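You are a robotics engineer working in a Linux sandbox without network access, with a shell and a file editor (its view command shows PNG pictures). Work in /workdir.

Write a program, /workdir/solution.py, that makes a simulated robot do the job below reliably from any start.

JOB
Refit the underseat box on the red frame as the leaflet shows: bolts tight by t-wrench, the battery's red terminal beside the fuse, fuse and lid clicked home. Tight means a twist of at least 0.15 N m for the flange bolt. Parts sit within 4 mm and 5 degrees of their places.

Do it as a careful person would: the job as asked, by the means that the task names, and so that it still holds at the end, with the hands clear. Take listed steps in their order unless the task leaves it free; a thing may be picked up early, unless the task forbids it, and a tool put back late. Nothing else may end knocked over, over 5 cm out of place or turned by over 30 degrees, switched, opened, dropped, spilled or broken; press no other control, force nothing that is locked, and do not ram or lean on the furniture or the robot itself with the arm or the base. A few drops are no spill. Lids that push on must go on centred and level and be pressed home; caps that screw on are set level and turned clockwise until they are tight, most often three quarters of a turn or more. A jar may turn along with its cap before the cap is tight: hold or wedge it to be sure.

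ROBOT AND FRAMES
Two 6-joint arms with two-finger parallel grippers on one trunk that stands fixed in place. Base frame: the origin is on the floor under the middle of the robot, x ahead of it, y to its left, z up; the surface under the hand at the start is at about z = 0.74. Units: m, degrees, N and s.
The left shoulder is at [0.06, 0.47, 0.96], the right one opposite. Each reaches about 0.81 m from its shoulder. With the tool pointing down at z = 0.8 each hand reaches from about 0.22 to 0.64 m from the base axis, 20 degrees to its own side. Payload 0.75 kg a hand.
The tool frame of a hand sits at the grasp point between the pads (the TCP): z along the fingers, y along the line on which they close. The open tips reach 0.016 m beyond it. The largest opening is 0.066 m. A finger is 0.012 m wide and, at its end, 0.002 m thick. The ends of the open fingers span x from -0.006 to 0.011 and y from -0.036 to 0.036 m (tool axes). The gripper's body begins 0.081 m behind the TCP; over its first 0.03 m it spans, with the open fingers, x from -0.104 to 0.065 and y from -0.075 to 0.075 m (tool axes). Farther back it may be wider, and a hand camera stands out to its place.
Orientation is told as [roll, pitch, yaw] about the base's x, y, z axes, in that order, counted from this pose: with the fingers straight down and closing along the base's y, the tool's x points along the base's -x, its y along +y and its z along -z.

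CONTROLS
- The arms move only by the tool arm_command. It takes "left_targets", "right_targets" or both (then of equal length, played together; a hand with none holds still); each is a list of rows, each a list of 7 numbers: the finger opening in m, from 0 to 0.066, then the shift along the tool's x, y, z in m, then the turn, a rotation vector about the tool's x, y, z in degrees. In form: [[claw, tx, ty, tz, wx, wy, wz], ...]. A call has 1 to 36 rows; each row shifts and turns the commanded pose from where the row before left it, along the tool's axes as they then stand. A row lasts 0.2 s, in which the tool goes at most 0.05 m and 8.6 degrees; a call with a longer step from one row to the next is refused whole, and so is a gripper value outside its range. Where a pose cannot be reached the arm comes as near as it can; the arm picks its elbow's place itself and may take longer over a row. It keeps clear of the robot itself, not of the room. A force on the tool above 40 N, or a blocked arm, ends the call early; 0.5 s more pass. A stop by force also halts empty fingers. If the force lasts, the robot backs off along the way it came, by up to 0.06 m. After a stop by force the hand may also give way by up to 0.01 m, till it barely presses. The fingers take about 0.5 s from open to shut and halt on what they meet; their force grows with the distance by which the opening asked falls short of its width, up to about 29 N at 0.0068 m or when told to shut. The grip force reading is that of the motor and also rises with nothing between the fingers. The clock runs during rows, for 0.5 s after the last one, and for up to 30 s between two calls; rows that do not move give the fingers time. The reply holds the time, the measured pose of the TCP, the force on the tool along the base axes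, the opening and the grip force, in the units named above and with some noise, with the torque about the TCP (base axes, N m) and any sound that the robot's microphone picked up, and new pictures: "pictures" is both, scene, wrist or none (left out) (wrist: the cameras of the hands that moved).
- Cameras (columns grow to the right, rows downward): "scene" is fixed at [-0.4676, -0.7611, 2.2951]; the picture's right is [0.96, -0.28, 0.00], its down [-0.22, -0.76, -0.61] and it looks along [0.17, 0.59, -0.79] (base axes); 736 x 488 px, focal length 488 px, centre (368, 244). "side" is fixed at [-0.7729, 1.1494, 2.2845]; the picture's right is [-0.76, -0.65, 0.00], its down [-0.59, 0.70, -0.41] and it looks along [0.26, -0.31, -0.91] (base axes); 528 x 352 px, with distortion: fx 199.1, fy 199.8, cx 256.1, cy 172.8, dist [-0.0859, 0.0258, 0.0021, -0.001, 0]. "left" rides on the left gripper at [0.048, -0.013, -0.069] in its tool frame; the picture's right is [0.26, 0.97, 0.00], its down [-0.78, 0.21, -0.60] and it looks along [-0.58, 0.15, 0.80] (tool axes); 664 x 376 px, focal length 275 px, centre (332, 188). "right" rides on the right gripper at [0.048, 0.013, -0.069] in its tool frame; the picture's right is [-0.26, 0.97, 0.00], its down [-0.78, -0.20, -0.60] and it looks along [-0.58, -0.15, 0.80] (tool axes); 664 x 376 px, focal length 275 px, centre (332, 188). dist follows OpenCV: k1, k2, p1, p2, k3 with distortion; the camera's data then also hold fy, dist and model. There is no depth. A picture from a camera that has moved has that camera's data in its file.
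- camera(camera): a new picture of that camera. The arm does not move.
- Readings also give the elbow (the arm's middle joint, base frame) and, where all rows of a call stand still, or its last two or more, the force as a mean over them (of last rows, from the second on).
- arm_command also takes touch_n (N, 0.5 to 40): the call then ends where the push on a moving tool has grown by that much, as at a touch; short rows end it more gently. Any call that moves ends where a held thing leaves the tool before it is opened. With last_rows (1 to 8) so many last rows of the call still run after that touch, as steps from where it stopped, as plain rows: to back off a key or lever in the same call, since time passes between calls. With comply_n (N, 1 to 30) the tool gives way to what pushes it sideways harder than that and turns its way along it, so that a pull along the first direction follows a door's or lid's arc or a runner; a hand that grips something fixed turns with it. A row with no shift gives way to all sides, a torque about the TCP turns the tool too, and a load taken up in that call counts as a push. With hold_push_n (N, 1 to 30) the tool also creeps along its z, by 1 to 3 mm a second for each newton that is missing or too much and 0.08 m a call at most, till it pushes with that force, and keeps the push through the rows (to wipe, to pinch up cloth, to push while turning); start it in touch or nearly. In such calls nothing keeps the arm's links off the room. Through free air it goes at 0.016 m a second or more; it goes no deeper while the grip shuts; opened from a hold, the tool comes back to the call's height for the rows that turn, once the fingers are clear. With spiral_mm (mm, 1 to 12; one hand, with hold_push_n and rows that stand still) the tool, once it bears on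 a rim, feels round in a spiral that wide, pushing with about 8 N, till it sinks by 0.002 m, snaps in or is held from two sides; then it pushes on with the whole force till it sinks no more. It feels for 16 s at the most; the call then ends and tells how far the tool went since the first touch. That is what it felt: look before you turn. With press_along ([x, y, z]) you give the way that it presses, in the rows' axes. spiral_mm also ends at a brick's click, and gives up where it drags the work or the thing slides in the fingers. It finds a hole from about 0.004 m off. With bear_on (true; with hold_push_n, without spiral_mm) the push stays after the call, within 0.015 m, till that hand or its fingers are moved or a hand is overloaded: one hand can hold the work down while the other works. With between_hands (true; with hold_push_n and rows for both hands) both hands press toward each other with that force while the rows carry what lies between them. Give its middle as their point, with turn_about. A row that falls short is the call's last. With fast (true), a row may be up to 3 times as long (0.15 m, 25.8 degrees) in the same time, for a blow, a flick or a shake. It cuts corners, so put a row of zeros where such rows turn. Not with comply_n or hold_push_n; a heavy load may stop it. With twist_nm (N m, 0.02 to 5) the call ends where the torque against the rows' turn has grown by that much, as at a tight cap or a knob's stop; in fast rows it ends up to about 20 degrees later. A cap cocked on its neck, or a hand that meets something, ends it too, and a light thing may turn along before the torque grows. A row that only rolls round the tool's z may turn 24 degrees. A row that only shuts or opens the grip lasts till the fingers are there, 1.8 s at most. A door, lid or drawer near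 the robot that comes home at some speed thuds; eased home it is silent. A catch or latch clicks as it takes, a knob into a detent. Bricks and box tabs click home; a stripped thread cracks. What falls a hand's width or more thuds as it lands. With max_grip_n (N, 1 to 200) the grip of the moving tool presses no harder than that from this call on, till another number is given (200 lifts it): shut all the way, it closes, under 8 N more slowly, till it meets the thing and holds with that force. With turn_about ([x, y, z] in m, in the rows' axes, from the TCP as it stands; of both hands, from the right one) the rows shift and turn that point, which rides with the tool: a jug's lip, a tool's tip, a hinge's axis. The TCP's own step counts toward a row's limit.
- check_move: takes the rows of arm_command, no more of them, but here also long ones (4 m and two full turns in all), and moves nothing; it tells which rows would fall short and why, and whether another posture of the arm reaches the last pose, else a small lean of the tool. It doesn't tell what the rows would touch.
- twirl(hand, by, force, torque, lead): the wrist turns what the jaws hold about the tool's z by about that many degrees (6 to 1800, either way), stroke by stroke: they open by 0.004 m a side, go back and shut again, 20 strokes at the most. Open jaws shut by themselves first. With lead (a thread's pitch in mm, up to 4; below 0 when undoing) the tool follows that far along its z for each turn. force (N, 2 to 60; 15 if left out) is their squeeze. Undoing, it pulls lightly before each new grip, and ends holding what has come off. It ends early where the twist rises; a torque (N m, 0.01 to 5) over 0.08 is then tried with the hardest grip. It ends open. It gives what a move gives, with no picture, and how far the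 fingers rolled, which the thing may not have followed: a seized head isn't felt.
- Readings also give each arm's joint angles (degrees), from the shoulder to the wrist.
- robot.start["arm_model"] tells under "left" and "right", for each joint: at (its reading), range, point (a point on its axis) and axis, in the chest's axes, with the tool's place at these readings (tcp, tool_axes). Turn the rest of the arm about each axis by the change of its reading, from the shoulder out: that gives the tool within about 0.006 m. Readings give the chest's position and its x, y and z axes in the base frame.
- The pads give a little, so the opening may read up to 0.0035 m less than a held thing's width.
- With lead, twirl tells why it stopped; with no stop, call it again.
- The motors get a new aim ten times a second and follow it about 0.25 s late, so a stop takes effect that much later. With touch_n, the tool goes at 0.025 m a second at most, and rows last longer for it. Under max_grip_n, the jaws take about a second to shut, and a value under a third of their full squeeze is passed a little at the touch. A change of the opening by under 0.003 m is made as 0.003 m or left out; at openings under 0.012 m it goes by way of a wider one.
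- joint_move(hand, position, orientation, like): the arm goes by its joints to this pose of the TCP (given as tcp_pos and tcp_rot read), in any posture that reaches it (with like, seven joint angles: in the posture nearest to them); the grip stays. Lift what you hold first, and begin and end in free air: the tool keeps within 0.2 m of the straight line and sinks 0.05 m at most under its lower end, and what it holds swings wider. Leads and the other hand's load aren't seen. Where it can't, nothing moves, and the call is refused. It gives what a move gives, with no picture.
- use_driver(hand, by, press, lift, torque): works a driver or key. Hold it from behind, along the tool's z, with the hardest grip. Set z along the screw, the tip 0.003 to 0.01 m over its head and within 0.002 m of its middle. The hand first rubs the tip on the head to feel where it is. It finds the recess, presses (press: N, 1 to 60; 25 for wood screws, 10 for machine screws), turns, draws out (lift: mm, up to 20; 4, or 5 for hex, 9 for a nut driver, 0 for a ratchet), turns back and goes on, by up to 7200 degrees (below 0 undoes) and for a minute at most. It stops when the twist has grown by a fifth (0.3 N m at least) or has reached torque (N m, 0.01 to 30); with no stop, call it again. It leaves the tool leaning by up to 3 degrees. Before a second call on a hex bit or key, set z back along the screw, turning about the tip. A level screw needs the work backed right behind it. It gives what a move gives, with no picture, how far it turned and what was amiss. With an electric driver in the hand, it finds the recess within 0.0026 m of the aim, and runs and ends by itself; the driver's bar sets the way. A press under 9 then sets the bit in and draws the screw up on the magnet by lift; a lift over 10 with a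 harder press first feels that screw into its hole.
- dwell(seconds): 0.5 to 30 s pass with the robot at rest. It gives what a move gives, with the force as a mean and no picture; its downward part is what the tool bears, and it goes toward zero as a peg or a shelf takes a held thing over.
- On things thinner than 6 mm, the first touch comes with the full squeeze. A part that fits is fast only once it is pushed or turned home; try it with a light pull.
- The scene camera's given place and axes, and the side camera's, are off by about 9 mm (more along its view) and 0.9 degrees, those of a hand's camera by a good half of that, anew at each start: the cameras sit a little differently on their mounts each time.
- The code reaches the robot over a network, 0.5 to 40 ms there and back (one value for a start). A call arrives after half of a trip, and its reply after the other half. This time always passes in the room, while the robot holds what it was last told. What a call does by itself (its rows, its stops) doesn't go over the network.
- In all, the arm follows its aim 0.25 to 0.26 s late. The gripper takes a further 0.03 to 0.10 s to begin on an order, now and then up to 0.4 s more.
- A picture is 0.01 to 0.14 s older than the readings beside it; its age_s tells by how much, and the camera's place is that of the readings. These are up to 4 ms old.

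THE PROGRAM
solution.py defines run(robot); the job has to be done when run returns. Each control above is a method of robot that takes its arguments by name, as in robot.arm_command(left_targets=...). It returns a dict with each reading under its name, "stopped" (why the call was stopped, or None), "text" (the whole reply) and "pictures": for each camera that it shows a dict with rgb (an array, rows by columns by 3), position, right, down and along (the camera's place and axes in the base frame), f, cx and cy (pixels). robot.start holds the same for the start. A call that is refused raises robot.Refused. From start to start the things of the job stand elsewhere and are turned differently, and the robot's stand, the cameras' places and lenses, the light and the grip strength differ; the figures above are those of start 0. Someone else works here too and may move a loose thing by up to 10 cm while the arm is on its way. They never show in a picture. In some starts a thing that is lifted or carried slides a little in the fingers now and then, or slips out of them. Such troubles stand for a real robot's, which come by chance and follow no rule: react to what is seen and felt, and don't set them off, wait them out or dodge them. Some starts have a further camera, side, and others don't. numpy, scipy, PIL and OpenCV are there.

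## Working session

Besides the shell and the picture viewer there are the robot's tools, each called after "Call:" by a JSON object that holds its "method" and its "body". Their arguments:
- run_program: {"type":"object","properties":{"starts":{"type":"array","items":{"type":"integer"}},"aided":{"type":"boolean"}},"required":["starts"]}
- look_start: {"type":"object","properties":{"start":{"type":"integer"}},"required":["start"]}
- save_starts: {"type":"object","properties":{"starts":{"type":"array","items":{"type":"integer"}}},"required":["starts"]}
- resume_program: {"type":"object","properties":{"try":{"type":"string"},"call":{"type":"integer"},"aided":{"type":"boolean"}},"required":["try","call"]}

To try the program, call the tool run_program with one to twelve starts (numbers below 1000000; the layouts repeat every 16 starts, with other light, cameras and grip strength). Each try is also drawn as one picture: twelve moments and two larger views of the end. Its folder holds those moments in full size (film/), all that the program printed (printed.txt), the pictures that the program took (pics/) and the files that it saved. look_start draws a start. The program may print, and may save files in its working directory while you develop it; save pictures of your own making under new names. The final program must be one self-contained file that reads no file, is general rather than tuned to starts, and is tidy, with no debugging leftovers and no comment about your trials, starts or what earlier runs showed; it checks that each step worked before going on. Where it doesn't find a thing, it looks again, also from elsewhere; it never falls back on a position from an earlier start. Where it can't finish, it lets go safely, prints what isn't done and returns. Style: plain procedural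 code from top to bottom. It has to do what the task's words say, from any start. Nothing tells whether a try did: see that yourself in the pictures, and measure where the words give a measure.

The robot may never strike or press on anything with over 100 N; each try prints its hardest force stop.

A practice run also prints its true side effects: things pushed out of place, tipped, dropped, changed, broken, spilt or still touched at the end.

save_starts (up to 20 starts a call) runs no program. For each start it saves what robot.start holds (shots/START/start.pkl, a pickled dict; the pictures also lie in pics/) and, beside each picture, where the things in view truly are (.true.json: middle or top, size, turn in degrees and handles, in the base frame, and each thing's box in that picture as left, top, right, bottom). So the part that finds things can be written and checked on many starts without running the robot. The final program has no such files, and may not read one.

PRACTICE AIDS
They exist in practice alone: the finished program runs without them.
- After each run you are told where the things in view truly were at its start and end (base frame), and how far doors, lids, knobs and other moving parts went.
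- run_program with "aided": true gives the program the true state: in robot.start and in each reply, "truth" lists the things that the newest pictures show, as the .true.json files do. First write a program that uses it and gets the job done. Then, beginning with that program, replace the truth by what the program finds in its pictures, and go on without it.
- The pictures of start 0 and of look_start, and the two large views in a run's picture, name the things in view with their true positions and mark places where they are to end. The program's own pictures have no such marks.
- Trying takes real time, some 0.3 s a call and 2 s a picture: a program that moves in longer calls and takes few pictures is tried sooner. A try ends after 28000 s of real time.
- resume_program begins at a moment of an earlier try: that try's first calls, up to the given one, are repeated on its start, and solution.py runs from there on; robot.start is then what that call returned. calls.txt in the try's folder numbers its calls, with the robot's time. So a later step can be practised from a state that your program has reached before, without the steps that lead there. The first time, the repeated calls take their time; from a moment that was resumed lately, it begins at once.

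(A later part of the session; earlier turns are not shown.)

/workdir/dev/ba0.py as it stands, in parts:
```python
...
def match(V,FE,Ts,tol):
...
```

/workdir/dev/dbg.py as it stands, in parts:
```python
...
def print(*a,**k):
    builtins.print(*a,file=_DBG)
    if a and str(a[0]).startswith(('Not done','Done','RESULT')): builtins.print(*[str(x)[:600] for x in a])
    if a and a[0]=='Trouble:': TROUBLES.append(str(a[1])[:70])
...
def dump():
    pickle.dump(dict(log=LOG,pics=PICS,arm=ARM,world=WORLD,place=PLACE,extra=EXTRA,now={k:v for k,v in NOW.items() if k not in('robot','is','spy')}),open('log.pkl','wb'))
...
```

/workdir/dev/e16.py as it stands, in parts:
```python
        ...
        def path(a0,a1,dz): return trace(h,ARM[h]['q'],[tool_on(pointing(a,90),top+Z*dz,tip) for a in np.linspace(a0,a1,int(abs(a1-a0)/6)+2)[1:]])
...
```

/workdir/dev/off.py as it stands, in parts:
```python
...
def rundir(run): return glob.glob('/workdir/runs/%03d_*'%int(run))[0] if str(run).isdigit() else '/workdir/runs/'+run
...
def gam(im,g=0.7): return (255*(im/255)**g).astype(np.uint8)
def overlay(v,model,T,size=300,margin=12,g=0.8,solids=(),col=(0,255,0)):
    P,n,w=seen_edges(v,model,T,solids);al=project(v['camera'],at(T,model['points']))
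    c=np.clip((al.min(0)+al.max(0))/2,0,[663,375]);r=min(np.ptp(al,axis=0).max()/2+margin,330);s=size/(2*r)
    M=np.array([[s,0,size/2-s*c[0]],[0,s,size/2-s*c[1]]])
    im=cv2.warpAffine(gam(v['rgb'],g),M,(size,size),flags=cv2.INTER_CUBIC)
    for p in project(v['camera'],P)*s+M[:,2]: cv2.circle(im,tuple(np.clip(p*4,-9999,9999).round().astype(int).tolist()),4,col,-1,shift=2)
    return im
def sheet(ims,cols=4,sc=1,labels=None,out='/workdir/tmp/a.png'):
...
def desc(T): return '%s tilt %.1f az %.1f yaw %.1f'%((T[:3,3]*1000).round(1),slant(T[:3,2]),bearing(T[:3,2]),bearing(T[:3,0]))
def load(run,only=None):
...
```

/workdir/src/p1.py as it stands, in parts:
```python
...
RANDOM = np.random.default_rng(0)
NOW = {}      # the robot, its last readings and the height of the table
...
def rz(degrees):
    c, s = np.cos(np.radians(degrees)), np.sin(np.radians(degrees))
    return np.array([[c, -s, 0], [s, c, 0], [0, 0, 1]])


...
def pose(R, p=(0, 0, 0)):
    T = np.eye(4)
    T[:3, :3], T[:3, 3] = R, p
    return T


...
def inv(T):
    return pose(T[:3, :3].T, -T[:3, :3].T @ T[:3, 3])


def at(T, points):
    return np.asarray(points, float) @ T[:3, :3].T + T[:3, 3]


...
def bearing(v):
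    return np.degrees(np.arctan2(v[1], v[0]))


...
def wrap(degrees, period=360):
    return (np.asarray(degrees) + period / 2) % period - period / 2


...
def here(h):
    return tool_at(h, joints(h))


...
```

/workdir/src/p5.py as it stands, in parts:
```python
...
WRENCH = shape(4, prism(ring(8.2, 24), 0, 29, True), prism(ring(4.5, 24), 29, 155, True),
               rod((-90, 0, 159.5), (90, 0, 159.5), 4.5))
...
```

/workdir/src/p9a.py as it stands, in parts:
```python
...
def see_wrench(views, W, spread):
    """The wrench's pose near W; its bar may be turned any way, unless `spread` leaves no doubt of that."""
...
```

```bash
cd /workdir && export OMP_NUM_THREADS=1; cat > tmp/g3.py <<'E'
import sys;sys.path.insert(0,'/workdir/dev')
from off import *
V,L=load('052_start6',lambda v:v['call']>560)
W=[v for v in V if v['call']>461]
for i,v in enumerate(W): print(i,v['call'],v['hand'],end='; ')
print()
c=W[26]['call']
for i in range(c-12,c+16):
    n,kw,r=L[i]
    if 'left_tcp_pos' in r:
        NOW['read']=r;T=here('left')
        print(i+1,n,len(kw.get('left_targets',[])),desc(T),r['left_finger_gap'],r['left_finger_force'],r['left_wrist_force'],r['left_ft_torque'],'shaft in tool',(at(inv(T),[0.4985,0.1817,T[2,3]])*1000).round(1))
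sheet([gam(v['rgb']) for v in W[24:30]],2,0.9,[v['call'] for v in W[24:30]])
E
python tmp/g3.py
```

```text
0 464 left; 1 466 left; 2 468 left; 3 471 left; 4 479 right; 5 480 right; 6 481 left; 7 483 right; 8 484 right; 9 485 left; 10 492 left; 11 496 left; 12 502 left; 13 508 left; 14 514 left; 15 520 left; 16 526 left; 17 532 left; 18 538 left; 19 544 left; 20 550 left; 21 556 left; 22 562 left; 23 568 left; 24 574 left; 25 580 left; 26 586 left; 27 592 left; 28 598 left; 29 604 left; 30 613 right; 31 614 right; 32 615 left; 33 617 right; 34 618 right; 35 619 left; 36 629 left; 37 631 right; 38 632 left; 39 641 left; 40 645 left; 41 653 right; 42 654 right; 43 655 left; 44 657 right; 45 658 right; 46 659 left; 47 669 left; 48 671 right; 49 672 left; 50 681 left; 51 685 left; 52 696 left; 53 698 left; 54 700 left; 55 703 left; 56 711 left; 57 713 left; 58 715 left; 59 718 left; 
575 arm_command 3 [497.1 184.4 985.2] tilt 90.1 az -90.6 yaw 117.3 0.0658 0.0 [-3.1, 1.0, -2.0] [-0.16, -0.01, 0.01] shaft in tool [-0.   1.4  2.6]
576 arm_command 22 [494.6 178.5 986.9] tilt 89.8 az 23.5 yaw -4.6 0.0258 0.2 [-2.5, 4.3, 0.6] [0.0, 0.0, -0.17] shaft in tool [0.  1.4 4.9]
577 arm_command 2 [495.5 179.6 987. ] tilt 89.9 az 23.7 yaw -40.5 0.0067 33.4 [-1.6, 3.2, 0.3] [0.07, -0.02, -0.14] shaft in tool [0.  0.7 3.6]
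578 arm_command 22 [497.6 183.6 986.4] tilt 90.2 az -90.3 yaw 53.9 0.0067 33.5 [-5.1, -0.7, -1.8] [-0.04, 0.0, 0.26] shaft in tool [-0.   0.9  1.9]
579 arm_command 2 [497.5 183.6 986.5] tilt 90.2 az -90.4 yaw 60.8 0.0661 0.0 [-2.1, -0.2, 0.9] [0.16, -0.06, 0.2] shaft in tool [-0.   1.   1.9]
581 arm_command 3 [499.1 185.  986.5] tilt 90.0 az -90.3 yaw -9.2 0.0661 0.1 [-1.0, 0.3, -2.4] [-0.01, -0.02, 0.06] shaft in tool [-0.  -0.6  3.3]
582 arm_command 22 [494.5 178.9 986.6] tilt 89.9 az 23.7 yaw -20.3 0.026 0.0 [-0.8, 0.0, -2.1] [0.1, -0.15, 0.11] shaft in tool [0.  0.9 4.8]
583 arm_command 2 [494.6 179.2 986.6] tilt 90.0 az 23.8 yaw -129.1 0.0064 33.1 [-1.2, 2.5, 0.1] [0.1, -0.06, -0.13] shaft in tool [-0.   0.7  4.6]
584 arm_command 21 [498.1 184.9 985.6] tilt 90.1 az -90.3 yaw 66.7 0.0064 32.8 [-2.2, -1.0, -1.0] [-0.05, 0.01, 0.25] shaft in tool [-0.   0.4  3.2]
585 arm_command 2 [497.4 185.  985.7] tilt 90.0 az -90.6 yaw 18.5 0.0661 0.1 [-5.6, 0.4, -0.6] [0.22, -0.02, 0.15] shaft in tool [-0.   1.1  3.2]
587 arm_command 3 [497.8 185.  986.2] tilt 89.9 az -90.5 yaw -42.6 0.0661 0.0 [5.1, -1.4, -1.6] [-0.01, 0.0, -0.22] shaft in tool [0.  0.7 3.3]
588 arm_command 22 [494.7 179.  986.7] tilt 89.8 az 23.7 yaw 25.3 0.026 0.1 [-1.9, 3.9, -0.9] [0.0, -0.02, -0.15] shaft in tool [0.  0.9 4.6]
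589 arm_command 2 [494.7 179.1 986.7] tilt 89.8 az 23.7 yaw 5.6 0.0078 32.7 [-2.2, 2.3, 0.2] [0.1, 0.01, -0.16] shaft in tool [0.  0.8 4.6]
590 arm_command 21 [498.  184.8 986.1] tilt 90.0 az -90.5 yaw 6.8 0.0064 33.1 [-5.2, 0.2, -1.1] [-0.17, -0.05, 0.13] shaft in tool [0.  0.5 3.1]
591 arm_command 2 [497.9 184.7 986.2] tilt 90.0 az -90.5 yaw 10.5 0.0661 0.1 [-2.5, 0.0, 0.1] [0.1, -0.01, 0.14] shaft in tool [0.  0.6 3. ]
593 arm_command 3 [498.  184.9 985.7] tilt 89.9 az -90.5 yaw -71.0 0.0661 0.1 [4.4, -0.4, -1.8] [-0.04, 0.0, -0.28] shaft in tool [0.  0.5 3.2]
594 arm_command 22 [493.3 178.8 986.8] tilt 89.8 az 23.5 yaw 10.1 0.026 0.1 [-0.1, 1.2, -0.7] [0.09, -0.22, 0.11] shaft in tool [0.  0.6 5.9]
595 arm_command 2 [493.3 179.2 986.8] tilt 90.0 az 23.6 yaw 24.6 0.0087 33.0 [-0.7, 1.3, 0.1] [0.06, -0.29, 0.04] shaft in tool [0.  0.2 5.7]
596 arm_command 22 [498.  184.7 986. ] tilt 90.2 az -90.5 yaw 92.2 0.0087 32.9 [-4.4, -0.7, -1.5] [-0.14, -0.01, 0.17] shaft in tool [-0.   0.5  3. ]
597 arm_command 2 [498.  184.8 986.1] tilt 90.2 az -90.6 yaw 90.8 0.0661 0.1 [-2.4, -0.1, 0.6] [0.16, -0.02, 0.11] shaft in tool [-0.   0.5  3. ]
599 arm_command 3 [498.1 184.8 987. ] tilt 89.8 az -90.4 yaw -74.6 0.0661 0.1 [-6.9, 0.3, 0.7] [-0.01, 0.05, 0.17] shaft in tool [0.  0.4 3.1]
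600 arm_command 22 [494.4 179.4 987.1] tilt 89.9 az 23.7 yaw 46.1 0.026 0.1 [-1.2, 2.8, -1.3] [-0.02, -0.01, -0.09] shaft in tool [0.  0.4 4.7]
601 arm_command 2 [494.3 179.4 987.2] tilt 89.9 az 23.7 yaw -21.1 0.0056 33.0 [-1.1, 1.8, 0.2] [0.06, -0.04, -0.13] shaft in tool [0.  0.4 4.8]
602 arm_command 22 [496.2 182.1 986.6] tilt 90.1 az -90.8 yaw 6.0 0.005 33.2 [-2.9, -1.5, -2.3] [-0.3, -0.13, 0.03] shaft in tool [0.  2.3 0.4]
```

View /workdir/tmp/a.png

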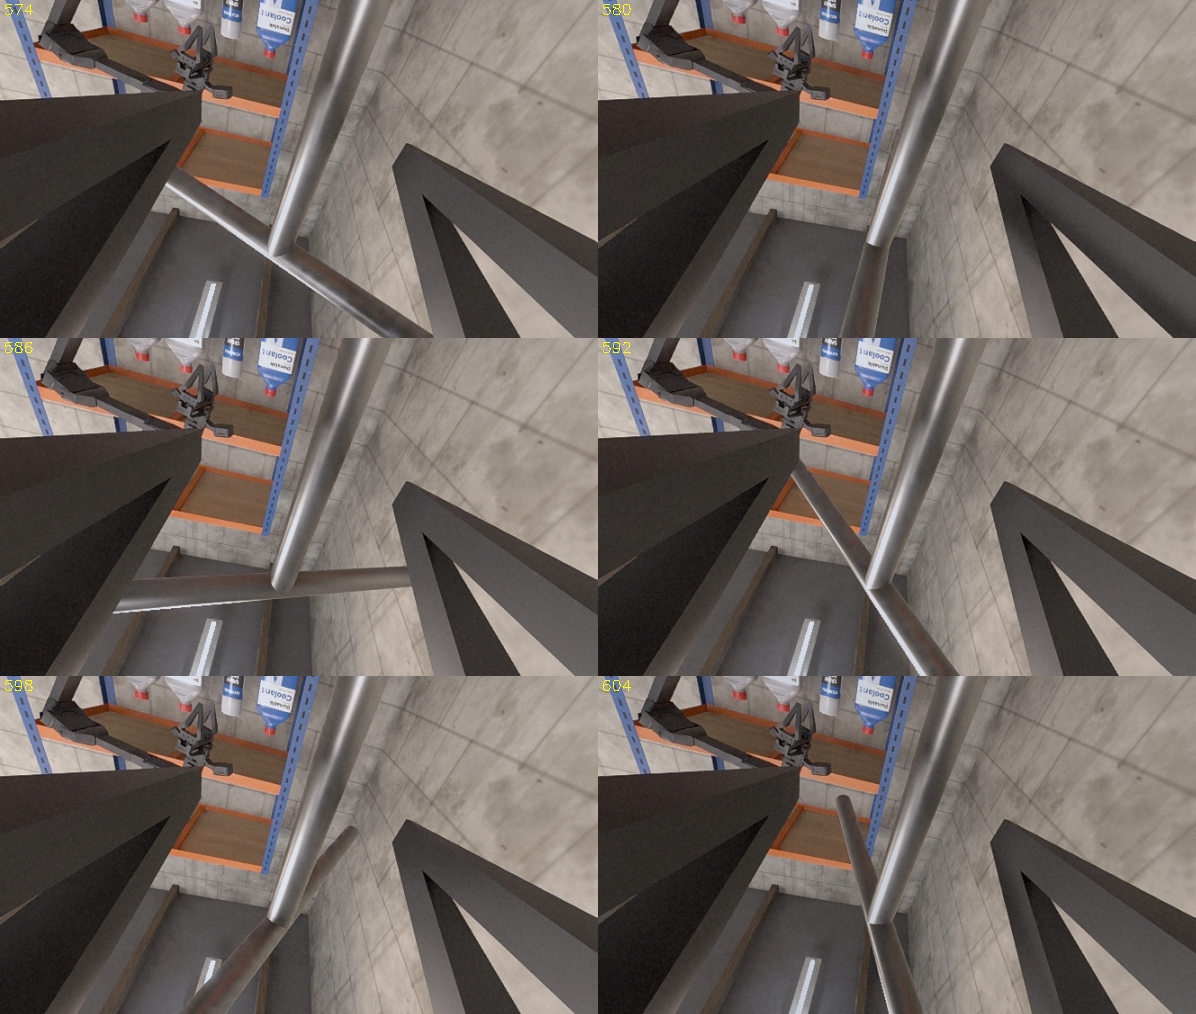

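```bash
cd /workdir && export OMP_NUM_THREADS=1; sed -i 's/range(c-12,c+16)/range(c+16,c+48)/; s/W\[24:30\]/W[29:37]/g' tmp/g3.py; python tmp/g3.py | tail -n +2; grep -h "stroke" runs/052_start[137]/debug.txt runs/048_start0/debug.txt | awk '{print $NF}' | sort | uniq -c
```

```text
603 arm_command 2 [497.6 184.5 986.5] tilt 90.1 az -90.5 yaw 8.4 0.0661 0.0 [-1.4, 0.2, 0.1] [0.14, -0.01, -0.04] shaft in tool [0.  0.9 2.8]
605 arm_command 7 [498.2 184.9 986.7] tilt 90.0 az -63.3 yaw 18.3 0.026 0.0 [3.7, 0.1, -1.4] [0.09, -0.01, -0.08] shaft in tool [-0.  -1.2  3. ]
606 arm_command 3 [496.7 185.1 984. ] tilt 89.9 az -63.5 yaw -13.9 0.026 0.0 [0.3, -0.3, 0.4] [0.08, 0.04, 0.04] shaft in tool [0.  0.1 3.8]
607 arm_command 3 [498.3 185.9 982.3] tilt 89.9 az -63.0 yaw -3.8 0.026 0.0 [3.6, -0.2, -2.2] [-0.22, -0.09, -0.07] shaft in tool [ 0.  -1.7  3.8]
608 arm_command 3 [496.4 185.5 981.8] tilt 89.9 az -63.4 yaw -41.7 0.026 0.1 [-0.3, -0.4, -0.2] [0.0, 0.05, 0.15] shaft in tool [0.  0.2 4.4]
609 arm_command 2 [496.5 185.4 981.3] tilt 90.1 az -63.3 yaw 156.5 0.0067 33.0 [1.6, 0.1, 0.0] [-0.18, -0.09, -0.12] shaft in tool [-0.   0.1  4.2]
610 arm_command 10 [ 495.1  185.4 1016.1] tilt 89.9 az -63.7 yaw -6.4 0.0067 32.9 [0.5, 0.0, -2.2] [0.18, -0.01, 0.01] shaft in tool [0.  1.4 4.8]
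611 arm_command 14 [ 493.   182.9 1010.8] tilt 90.1 az -3.1 yaw -136.7 0.0067 33.5 [1.2, -0.6, -3.5] [0.01, -0.09, -0.04] shaft in tool [-0.  -0.9  5.6]
612 arm_command 0 [ 493.   182.9 1011.1] tilt 90.1 az -3.0 yaw -134.5 0.0067 33.1 [0.7, -0.2, -4.3] [0.02, -0.1, -0.06] shaft in tool [-0.  -0.9  5.6]
616 arm_command 0 [ 493.1  182.7 1011.1] tilt 90.1 az -3.0 yaw -127.6 0.0067 33.4 [1.0, -0.6, -2.2] [-0.02, -0.06, -0.05] shaft in tool [-0.  -0.7  5.5]
620 arm_command 5 [ 492.7  180.8 1005.2] tilt 89.3 az -21.2 yaw -35.5 0.0067 33.2 [1.9, -0.8, -2.4] [0.07, 0.16, -0.08] shaft in tool [0.1 3.  5.1]
621 arm_command 4 [ 493.1  180.2 1005.1] tilt 87.4 az -21.3 yaw -28.6 0.0067 32.7 [1.6, -1.9, 2.3] [-0.08, -0.19, 0.06] shaft in tool [0.2 3.4 4.5]
622 arm_command 3 [ 493.1  180.  1005. ] tilt 86.9 az -21.4 yaw -25.9 0.0067 33.2 [2.8, -2.6, 4.1] [-0.15, -0.18, 0.08] shaft in tool [0.2 3.5 4.4]
623 arm_command 3 [ 493.5  180.5 1005. ] tilt 86.9 az -21.4 yaw -30.1 0.0067 32.8 [3.7, -3.2, 7.4] [0.04, 0.15, 0.0] shaft in tool [0.2 2.9 4.2]
624 arm_command 3 [ 493.5  180.6 1005. ] tilt 86.9 az -21.4 yaw -30.9 0.0067 33.6 [3.6, -1.7, 11.0] [-0.01, 0.16, -0.05] shaft in tool [0.2 2.8 4.3]
625 arm_command 3 [ 493.9  181.8 1004.8] tilt 86.9 az -21.1 yaw -34.6 0.0067 33.4 [3.3, -1.3, 13.7] [0.09, 0.18, -0.14] shaft in tool [0.2 1.5 4.3]
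626 arm_command 3 [ 494.   181.3 1004.7] tilt 87.0 az -21.4 yaw -36.7 0.0067 33.2 [3.1, -1.4, 15.2] [0.02, 0.16, -0.07] shaft in tool [0.2 2.  4. ]
627 arm_command 3 [ 493.9  181.4 1004.8] tilt 86.9 az -21.5 yaw -32.8 0.0067 33.1 [4.0, -2.5, 16.0] [-0.03, -0.04, -0.09] shaft in tool [0.2 2.  4.1]
628 arm_command 10 [494.1 181.2 991.4] tilt 87.7 az -21.1 yaw -32.2 0.0056 33.2 [3.6, -2.7, 16.5] [-0.09, -0.11, 0.15] shaft in tool [0.1 2.  3.9]
630 arm_command 7 [492.1 179.9 991.3] tilt 90.0 az -21.4 yaw -82.9 0.0056 32.9 [6.3, -5.7, 5.8] [-0.1, -0.08, 0.12] shaft in tool [-0.   4.   5.3]
633 arm_command 4 [499.9 176.8 989.6] tilt 92.3 az -21.1 yaw 152.7 0.0056 33.2 [2.2, -1.6, 8.2] [-0.12, -0.14, 0.07] shaft in tool [ 0.1  4.1 -3. ]
634 arm_command 3 [499.5 176.5 989.6] tilt 92.1 az -21.2 yaw 147.7 0.0056 32.8 [1.6, 1.3, 11.7] [0.11, 0.22, -0.16] shaft in tool [ 0.1  4.5 -2.8]
      2 0.0055
      4 0.0056
      6 0.0059
     26 0.0062
     29 0.0063
     97 0.0066
      2 0.007
      2 0.0077
      1 0.0078
     23 0.008
      2 0.0082
      1 0.0084
      1 0.0086
     19 0.0088
      2 0.009
```

View /workdir/tmp/a.png

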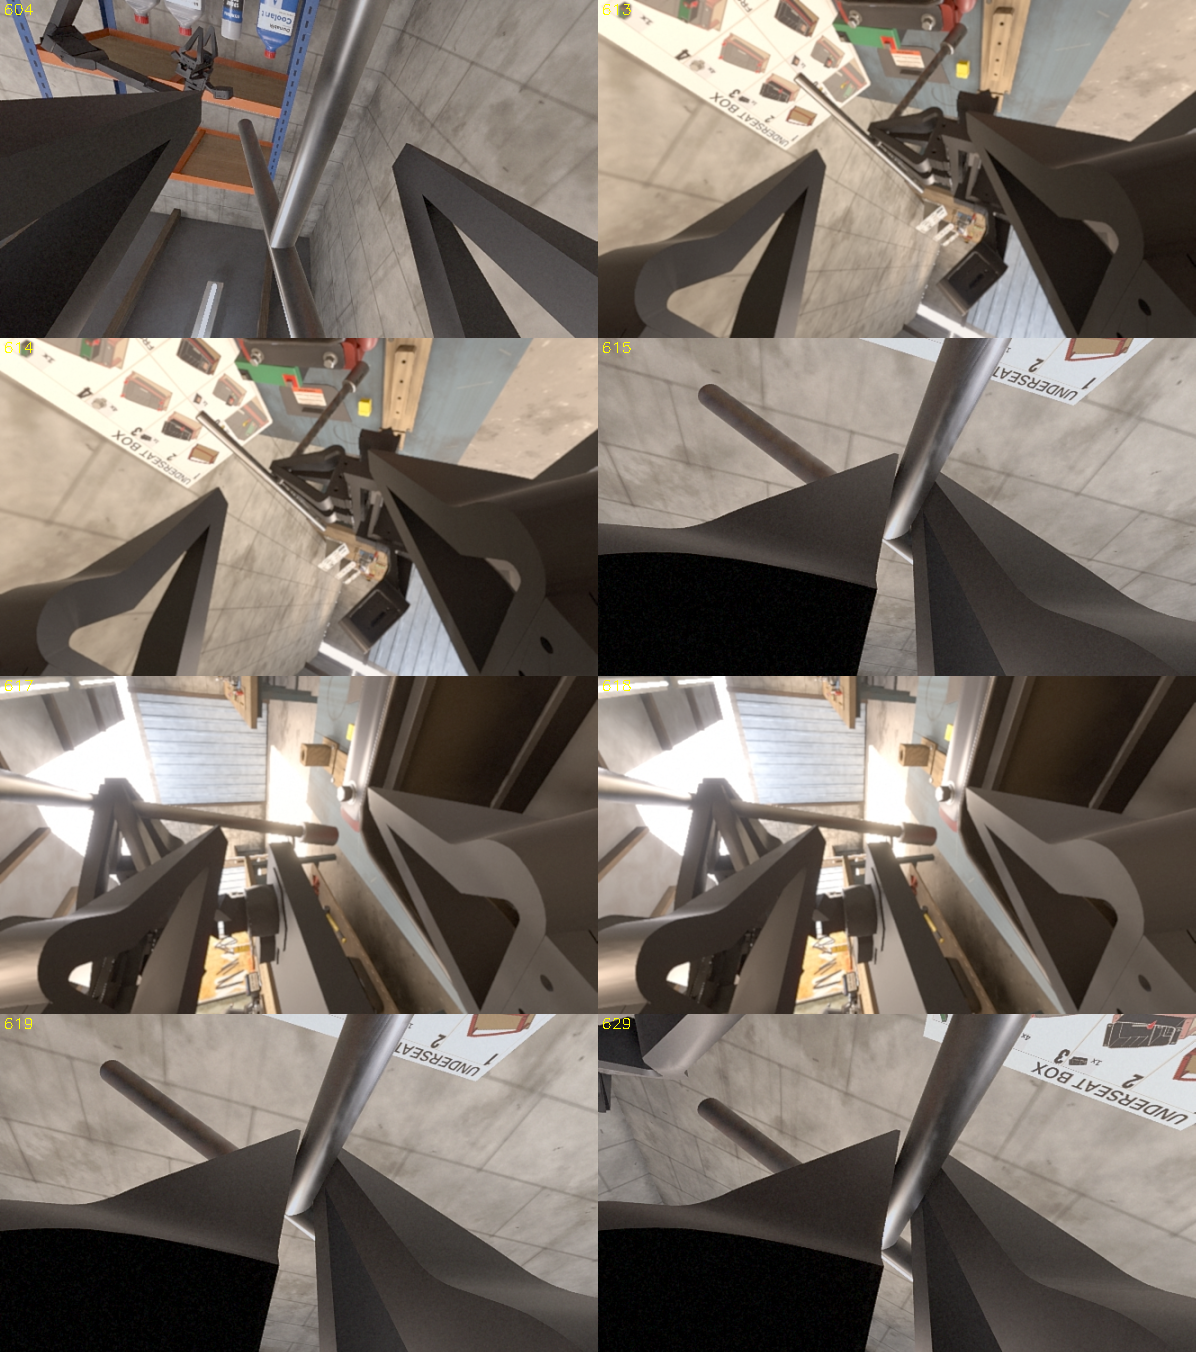

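```bash
cd /workdir && export OMP_NUM_THREADS=1; for s in 1 3; do echo START $s; grep -B62 "wrench does not go in" runs/052_start$s/debug.txt | grep -v settle | cut -c1-200 | head -22; done; cat > tmp/g4.py <<'E'
import re,glob
for f in sorted(glob.glob('/workdir/runs/052_*/debug.txt')+glob.glob('/workdir/runs/048_*/debug.txt')):
    L=open(f).read().split('\n');n=0
    for i,l in enumerate(L):
        m=re.match(r'\s+wrench .* yaw (\S+) (\S+) \| TRUE off \[(.*)\] yaw (\S+) tilt (\S+)',l)
        if m:
            n+=1
            e=(float(m[1])-float(m[4])+90)%180-90
            if abs(e)>4: print(f[14:24],i,'err %.0f'%e,m[2],'|',L[i-1][:30].strip(),'|',L[i+1][:30].strip())
    print(f,n)
E
python tmp/g4.py | awk '!/enter/' | head -60
```

```text
START 1
   wrench [ 630.  -282.4  868.5] tilt 1.0 az -51.2 yaw -152.7 0.58 | TRUE off [ 0.9 -1.5  0.5] yaw -153 tilt 0
   stroke 7 113 114 0.0066
   wrench [ 629.7 -282.7  867.7] tilt 0.9 az -27.6 yaw -86.4 0.56 | TRUE off [ 0.8 -1.2 -0.3] yaw 94 tilt 0
   stroke 8 114 114 0.0066
   wrench [ 629.7 -282.3  868. ] tilt 1.2 az -43.9 yaw -14.7 0.55 | TRUE off [ 0.9 -1.4 -0. ] yaw -15 tilt 0
   stroke 9 108 114 0.0066
   wrench [ 629.3 -282.2  869.1] tilt 1.7 az -43.7 yaw 51.4 0.57 | TRUE off [ 1.  -1.9  2. ] yaw -128 tilt 0
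   stroke 10 114 114 0.0066
   wrench [ 629.7 -282.2  867.7] tilt 0.9 az -49.2 yaw 119.1 0.56 | TRUE off [ 0.6 -1.2  0.7] yaw 119 tilt 0
   stroke 11 112 114 0.0066
   wrench [ 629.6 -282.4  867.8] tilt 0.4 az -41.7 yaw 129.6 0.45 | TRUE off [ 0.1 -0.8  0.8] yaw 8 tilt 0
   stroke 12 -11 114 0.0066
   wrench [ 631.2 -282.3  896.4] tilt 0.9 az -172.4 yaw -135.8 0.44 | TRUE off [-0.1 -1.5 -0.6] yaw 66 tilt 1
   watch [-1.7 -0.3 -0.6] 0.13 [np.float64(0.292)]
   wrench [ 631.3 -282.1  897.5] tilt 1.2 az -162.5 yaw -135.8 0.33 | TRUE off [-0.3 -1.6  0.4] yaw 66 tilt 1
   enter 0 0 [-3.  -0.1  9.4] tilt 1.3 az 6.0 yaw -0.0 | TRUE off [ 1.2 -0.2  0.2] yaw 37 tilt 0
   wrench [ 629.5 -281.5  873.3] tilt 2.4 az -166.2 yaw -165.4 0.45 | TRUE off [-2.8 -1.3 -1.7] yaw 36 tilt 1
   enter -0.6 0 [-1.2  0.3  7.3] tilt 0.9 az -0.6 yaw 0.0 | TRUE off [-2.9 -0.7 -1.8] yaw 37 tilt 2
   wrench [ 631.4 -281.2  876.7] tilt 1.1 az -155.8 yaw -165.5 0.46 | TRUE off [-2.1 -0.8 -1.3] yaw 36 tilt 2
   enter -0.5500000000000002 -0.9526279441628825 [-1.7  0.7  7.3] tilt 1.0 az 16.8 yaw -0.2 | TRUE off [-2.3 -1.4 -1.8] yaw 36 tilt 2
   wrench [ 630.7 -283.2  879.9] tilt 1.6 az -164.6 yaw -165.6 0.45 | TRUE off [-3.5 -1.8 -1.2] yaw 36 tilt 2
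   enter -0.5500000000000002 0.9526279441628825 [-1.3 -0.9  8.2] tilt 1.0 az -1.5 yaw -0.2 | TRUE off [-3.3 -1.5 -1.9] yaw 36 tilt 2
START 3
   enter 0 0 [-2.8  2.2  9. ] tilt 1.4 az -59.9 yaw 0.3 | TRUE off [ 1.  -0.6  1.6] yaw -165 tilt 1
   wrench [443.3 234.7 879.6] tilt 1.2 az -66.4 yaw -165.1 0.44 | TRUE off [1.  0.1 1.6] yaw -165 tilt 1
   enter -0.6 0 [ 0.8 -0.1  1.2] tilt 0.4 az -111.6 yaw 0.1 | TRUE off [ 0.4 -0.2  1.8] yaw -165 tilt 1
   wrench [444.9 232.7 864.7] tilt 0.9 az 126.2 yaw -164.6 0.54 | TRUE off [ 0.2  0.7 -1.3] yaw -165 tilt 1
   [631 arm_command] stopped in row 7 (left hand): the torque grew by the amount asked; the commanded pose is now the measured one
   pulled False 31 55 0.009 [0.0, 0.05, 0.08]
   wrench [445.2 232.8 864.9] tilt 0.3 az 176.2 yaw 168.6 0.6 | TRUE off [-0.2  0.8 -1.1] yaw 169 tilt 0
   tight? 1 27
== step 8 tightening bolt 2 call 644 t 1310.6 cpu 149 pics 185 07:38:51
   sweep -101.13874425520015 48.86125574479985
   wrench [546.2 234.  899.7] tilt 0.8 az 136.1 yaw 152.2 0.47 | TRUE off [ 0.4 -0.2 -0.3] yaw 175 tilt 1
   watch [0.5 0.8 0.9] 0.18 [np.float64(0.198)]
   wrench [545.3 233.8 899.9] tilt 0.9 az 117.1 yaw 152.2 0.38 | TRUE off [-0.3  1.  -1.1] yaw 175 tilt 1
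   enter 0 0 [-3.1  1.8  8.2] tilt 2.3 az -62.0 yaw 0.3 | TRUE off [-0.2  0.2 -0.8] yaw -167 tilt 2
   wrench [543.7 231.2 885.1] tilt 1.4 az -134.4 yaw 168.8 0.31 | TRUE off [-0.7  0.7 -1.9] yaw -168 tilt 1
   enter -0.6 0 [-1.5 -1.4  5.7] tilt 1.3 az -49.8 yaw 0.3 | TRUE off [-0.2  0.2 -1.3] yaw -167 tilt 2
   wrench [540.9 233.6 881.8] tilt 1.2 az -1.9 yaw 169.6 0.29 | TRUE off [-0.4  0.5 -0.2] yaw -168 tilt 0
   enter -0.5500000000000002 -0.9526279441628825 [-2.5  2.1  8.1] tilt 2.2 az -59.7 yaw 0.2 | TRUE off [0.1 0.8 0.1] yaw -168 tilt 3
   wrench [542.8 234.4 880.5] tilt 0.8 az -91.7 yaw 169.6 0.31 | TRUE off [-0.3  1.3 -1.5] yaw -168 tilt 1
   enter -0.5500000000000002 0.9526279441628825 [-2.5 -0.7  7.1] tilt 1.3 az -44.2 yaw 0.1 | TRUE off [-0.4  1.2 -0.9] yaw -168 tilt 2
   wrench [542.5 231.8 882.1] tilt 0.6 az -111.3 yaw 168.8 0.31 | TRUE off [ 0.2  1.  -1.9] yaw -169 tilt 0
   enter 1.1 -1.3471114790620887e-16 [-5.   1.3  6.6] tilt 1.9 az -58.5 yaw 0.1 | TRUE off [-0.2  0.8 -1.4] yaw -168 tilt 2
048_start0 109 err 5 0.35 | == step 9 tightening bolt 3 ca | wrench [355.7  -0.6 906. ]
/workdir/runs/048_start0/debug.txt 101
052_start1 230 err -5 0.41 | settle True 2 [-0.2 -0.5  0 | watch [-0.2 -0.6 -0.5] 0.27
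052_start1 232 err -5 0.48 | watch [-0.2 -0.6 -0.5] 0.27 | settle True 3 [-0.1  0.2 -0
052_start1 334 err -58 0.45 | stroke 11 112 114 0.0066 | stroke 12 -11 114 0.0066
052_start1 337 err -22 0.44 | settle True 1 [ 0.5 -0.   0 | watch [-1.7 -0.3 -0.6] 0.13
052_start1 339 err -22 0.33 | watch [-1.7 -0.3 -0.6] 0.13 | settle True 5 [-0.1  0.1  0
/workdir/runs/052_start1/debug.txt 128
052_start2 257 err -10 0.44 | sweep -46.81327542697145 97 | watch [ 0.5 -0.9  0.6] 0.23
052_start2 259 err -10 0.48 | watch [ 0.5 -0.9  0.6] 0.23 | settle True 1 [-0.4 -0.1  0
052_start2 344 err 11 0.49 | stroke 11 113 114 0.0065 | stroke 12 102 114 0.0065
/workdir/runs/052_start2/debug.txt 115
052_start3 175 err -23 0.47 | sweep -101.13874425520015 4 | watch [0.5 0.8 0.9] 0.18 [n
052_start3 177 err -23 0.38 | watch [0.5 0.8 0.9] 0.18 [n | settle False 6 [0.7 0.8 0.5
052_start3 226 err 4 0.45 | sweep -101.13874425520015 4 | watch [0.5 0.2 0.3] 0.19 [n
052_start3 228 err 4 0.52 | watch [0.5 0.2 0.3] 0.19 [n | settle True 3 [ 0.1  0.4 -0
052_start3 334 err -6 0.58 | pulled False 27 55 0.0086 [ | tight? 1 31
/workdir/runs/052_start3/debug.txt 123
/workdir/runs/052_start4/debug.txt 0
/workdir/runs/052_start5/debug.txt 0
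052_start6 159 err 26 0.37 | stroke 16 114 114 0.0087 | stroke 17 21 114 0.005
052_start6 162 err -11 0.1 | settle True 3 [-0.1 -0.1  1 | watch [0.1 0.3 0. ] 0.1 [np
052_start6 164 err -11 0.16 | watch [0.1 0.3 0. ] 0.1 [np | settle False 6 [ 4.9 -2.7 1
052_start6 184 err -81 0.11 | Trouble: the fingers missed th | wrench [499.1 180.6 864.6]
052_start6 185 err -90 0.13 | wrench [497.9 180.1 864.7] | settle True 1 [-0.5  0.   0
/workdir/runs/052_start6/debug.txt 31
/workdir/runs/052_start7/debug.txt 0
/workdir/runs/052_start8/debug.txt 0
```

```bash
cd /workdir && export OMP_NUM_THREADS=1; cat > tmp/g5.py <<'E'
import sys;sys.path.insert(0,'/workdir/dev')
from off import *
import re
# collect wrench fits: match debug lines with views
S=[]
for run in ['048_start0','052_start1','052_start2','052_start3','052_start6']:
    V,L=load(run,lambda v:False)
    lines=[l for l in open(rundir(run)+'/debug.txt') if l.startswith('   wrench')]
    print(run,len(V),len(lines))
    for i,v in enumerate(V):
        t=[t for t in v['truth'] or [] if t['name']=='short t-wrench']
        print(v['call'],v['hand'][0],round(v['gap']*1000),t[0]['yaw'] if t else '-',end=' | ') if run=='052_start3' and 630<v['call']<700 else 0
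    print()
E
python tmp/g5.py
```

```text
048_start0 138 101

052_start1 368 128

052_start2 340 115

052_start3 404 123
637 l 66 169.0 | 647 r 66 175.0 | 648 r 66 175.0 | 649 l 7 175.0 | 651 r 66 175.0 | 652 r 66 175.0 | 653 l 7 175.0 | 663 l 7 -167.0 | 665 r 66 -168.0 | 666 l 7 -168.0 | 672 l 7 -167.0 | 674 r 66 -168.0 | 675 l 7 -168.0 | 684 l 7 -168.0 | 686 r 66 -168.0 | 687 l 7 -168.0 | 693 l 7 -168.0 | 695 r 66 -169.0 | 696 l 7 -169.0 | 
052_start6 211 35
```

```bash
cd /workdir && export OMP_NUM_THREADS=1; cat > tmp/g6.py <<'E'
import sys;sys.path.insert(0,'/workdir/dev')
from off import *
S=[]
for run in ['048_start0','052_start1','052_start2','052_start3','052_start6']:
    V,L=load(run)
    for i,v in enumerate(V):
        t=[t for t in v['truth'] or [] if t['name']=='short t-wrench']
        if not t or abs(v['tool'][2,2])>0.1 or t[0]['tilt']>3: continue
        t=t[0];p=at(v['tool'],[0.0027,0,0.0047])
        if np.linalg.norm(p[:2]-t['centre'][:2])>0.008: continue
        W=pose(rz(t['yaw']),[p[0],p[1],t['centre'][2]-0.082])
        views=[v]
        if v['gap']<0.012:
            if V[i-1]['hand']==v['hand']: continue
            views.append(V[i-1])
            if V[i-2]['call']!=V[i-1]['call']-1 and S and S[-1][0]==run and len(S[-1][2])==2 and np.abs(S[-1][2][1]['q']-V[i-1]['q']).max()<1: continue
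        S.append((run,v['call'],[{k:x[k] for k in('number','hand','rgb','camera','free','gap')} for x in views],W))
print(len(S),sum(len(s[2])==2 for s in S))
pickle.dump(S,open('/workdir/tmp/wr.pkl','wb'))
E
python tmp/g6.py; cat > tmp/g7.py <<'E'
import sys;sys.path.insert(0,'/workdir/dev')
from off import *
S=pickle.load(open('/workdir/tmp/wr.pkl','rb'))
NOW['is']=lambda *a:'';import builtins
pr=print
def print(*a):pass
bad=[];t0=time.process_time()
for run,c,views,W in S[int(sys.argv[1])::2]:
    W0=W@pose(rz(RANDOM.uniform(-90,90)))
    try: P=see_wrench(views,W0,[1,1,1,1,1,3] if len(views)==1 else [1.5,1.5,2,1.5,1.5,4])
    except Failed: P=W0
    e=wrap(bearing(P[:3,0])-bearing(W[:3,0]),180)
    if abs(e)>3.5: pr(run,c,len(views),round(e,1),'dz %.1f'%((P-W)[2,3]*1000));bad.append((views,W,P))
pr('cpu',time.process_time()-t0)
if sys.argv[1]=='0': sheet([overlay(v,WRENCH,P,330) for views,W,P in bad[:8] for v in (views*2)[:2]],4)
E
python tmp/g7.py 0 & python tmp/g7.py 1; wait
```

```text
Traceback (most recent call last):
  File "/workdir/tmp/g6.py", line 16, in <module>
    if V[i-2]['call']!=V[i-1]['call']-1 and S and S[-1][0]==run and len(S[-1][2])==2 and np.abs(S[-1][2][1]['q']-V[i-1]['q']).max()<1: continue
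                                                                                                ~~~~~~~~~~~^^^^^
KeyError: 'q'
Traceback (most recent call last):
  File "/workdir/tmp/g7.py", line 3, in <module>
    S=pickle.load(open('/workdir/tmp/wr.pkl','rb'))
                  ~~~~^^^^^^^^^^^^^^^^^^^^^^^^^^^^
FileNotFoundError: [Errno 2] No such file or directory: '/workdir/tmp/wr.pkl'
Traceback (most recent call last):
  File "/workdir/tmp/g7.py", line 3, in <module>
    S=pickle.load(open('/workdir/tmp/wr.pkl','rb'))
                  ~~~~^^^^^^^^^^^^^^^^^^^^^^^^^^^^
FileNotFoundError: [Errno 2] No such file or directory: '/workdir/tmp/wr.pkl'
```

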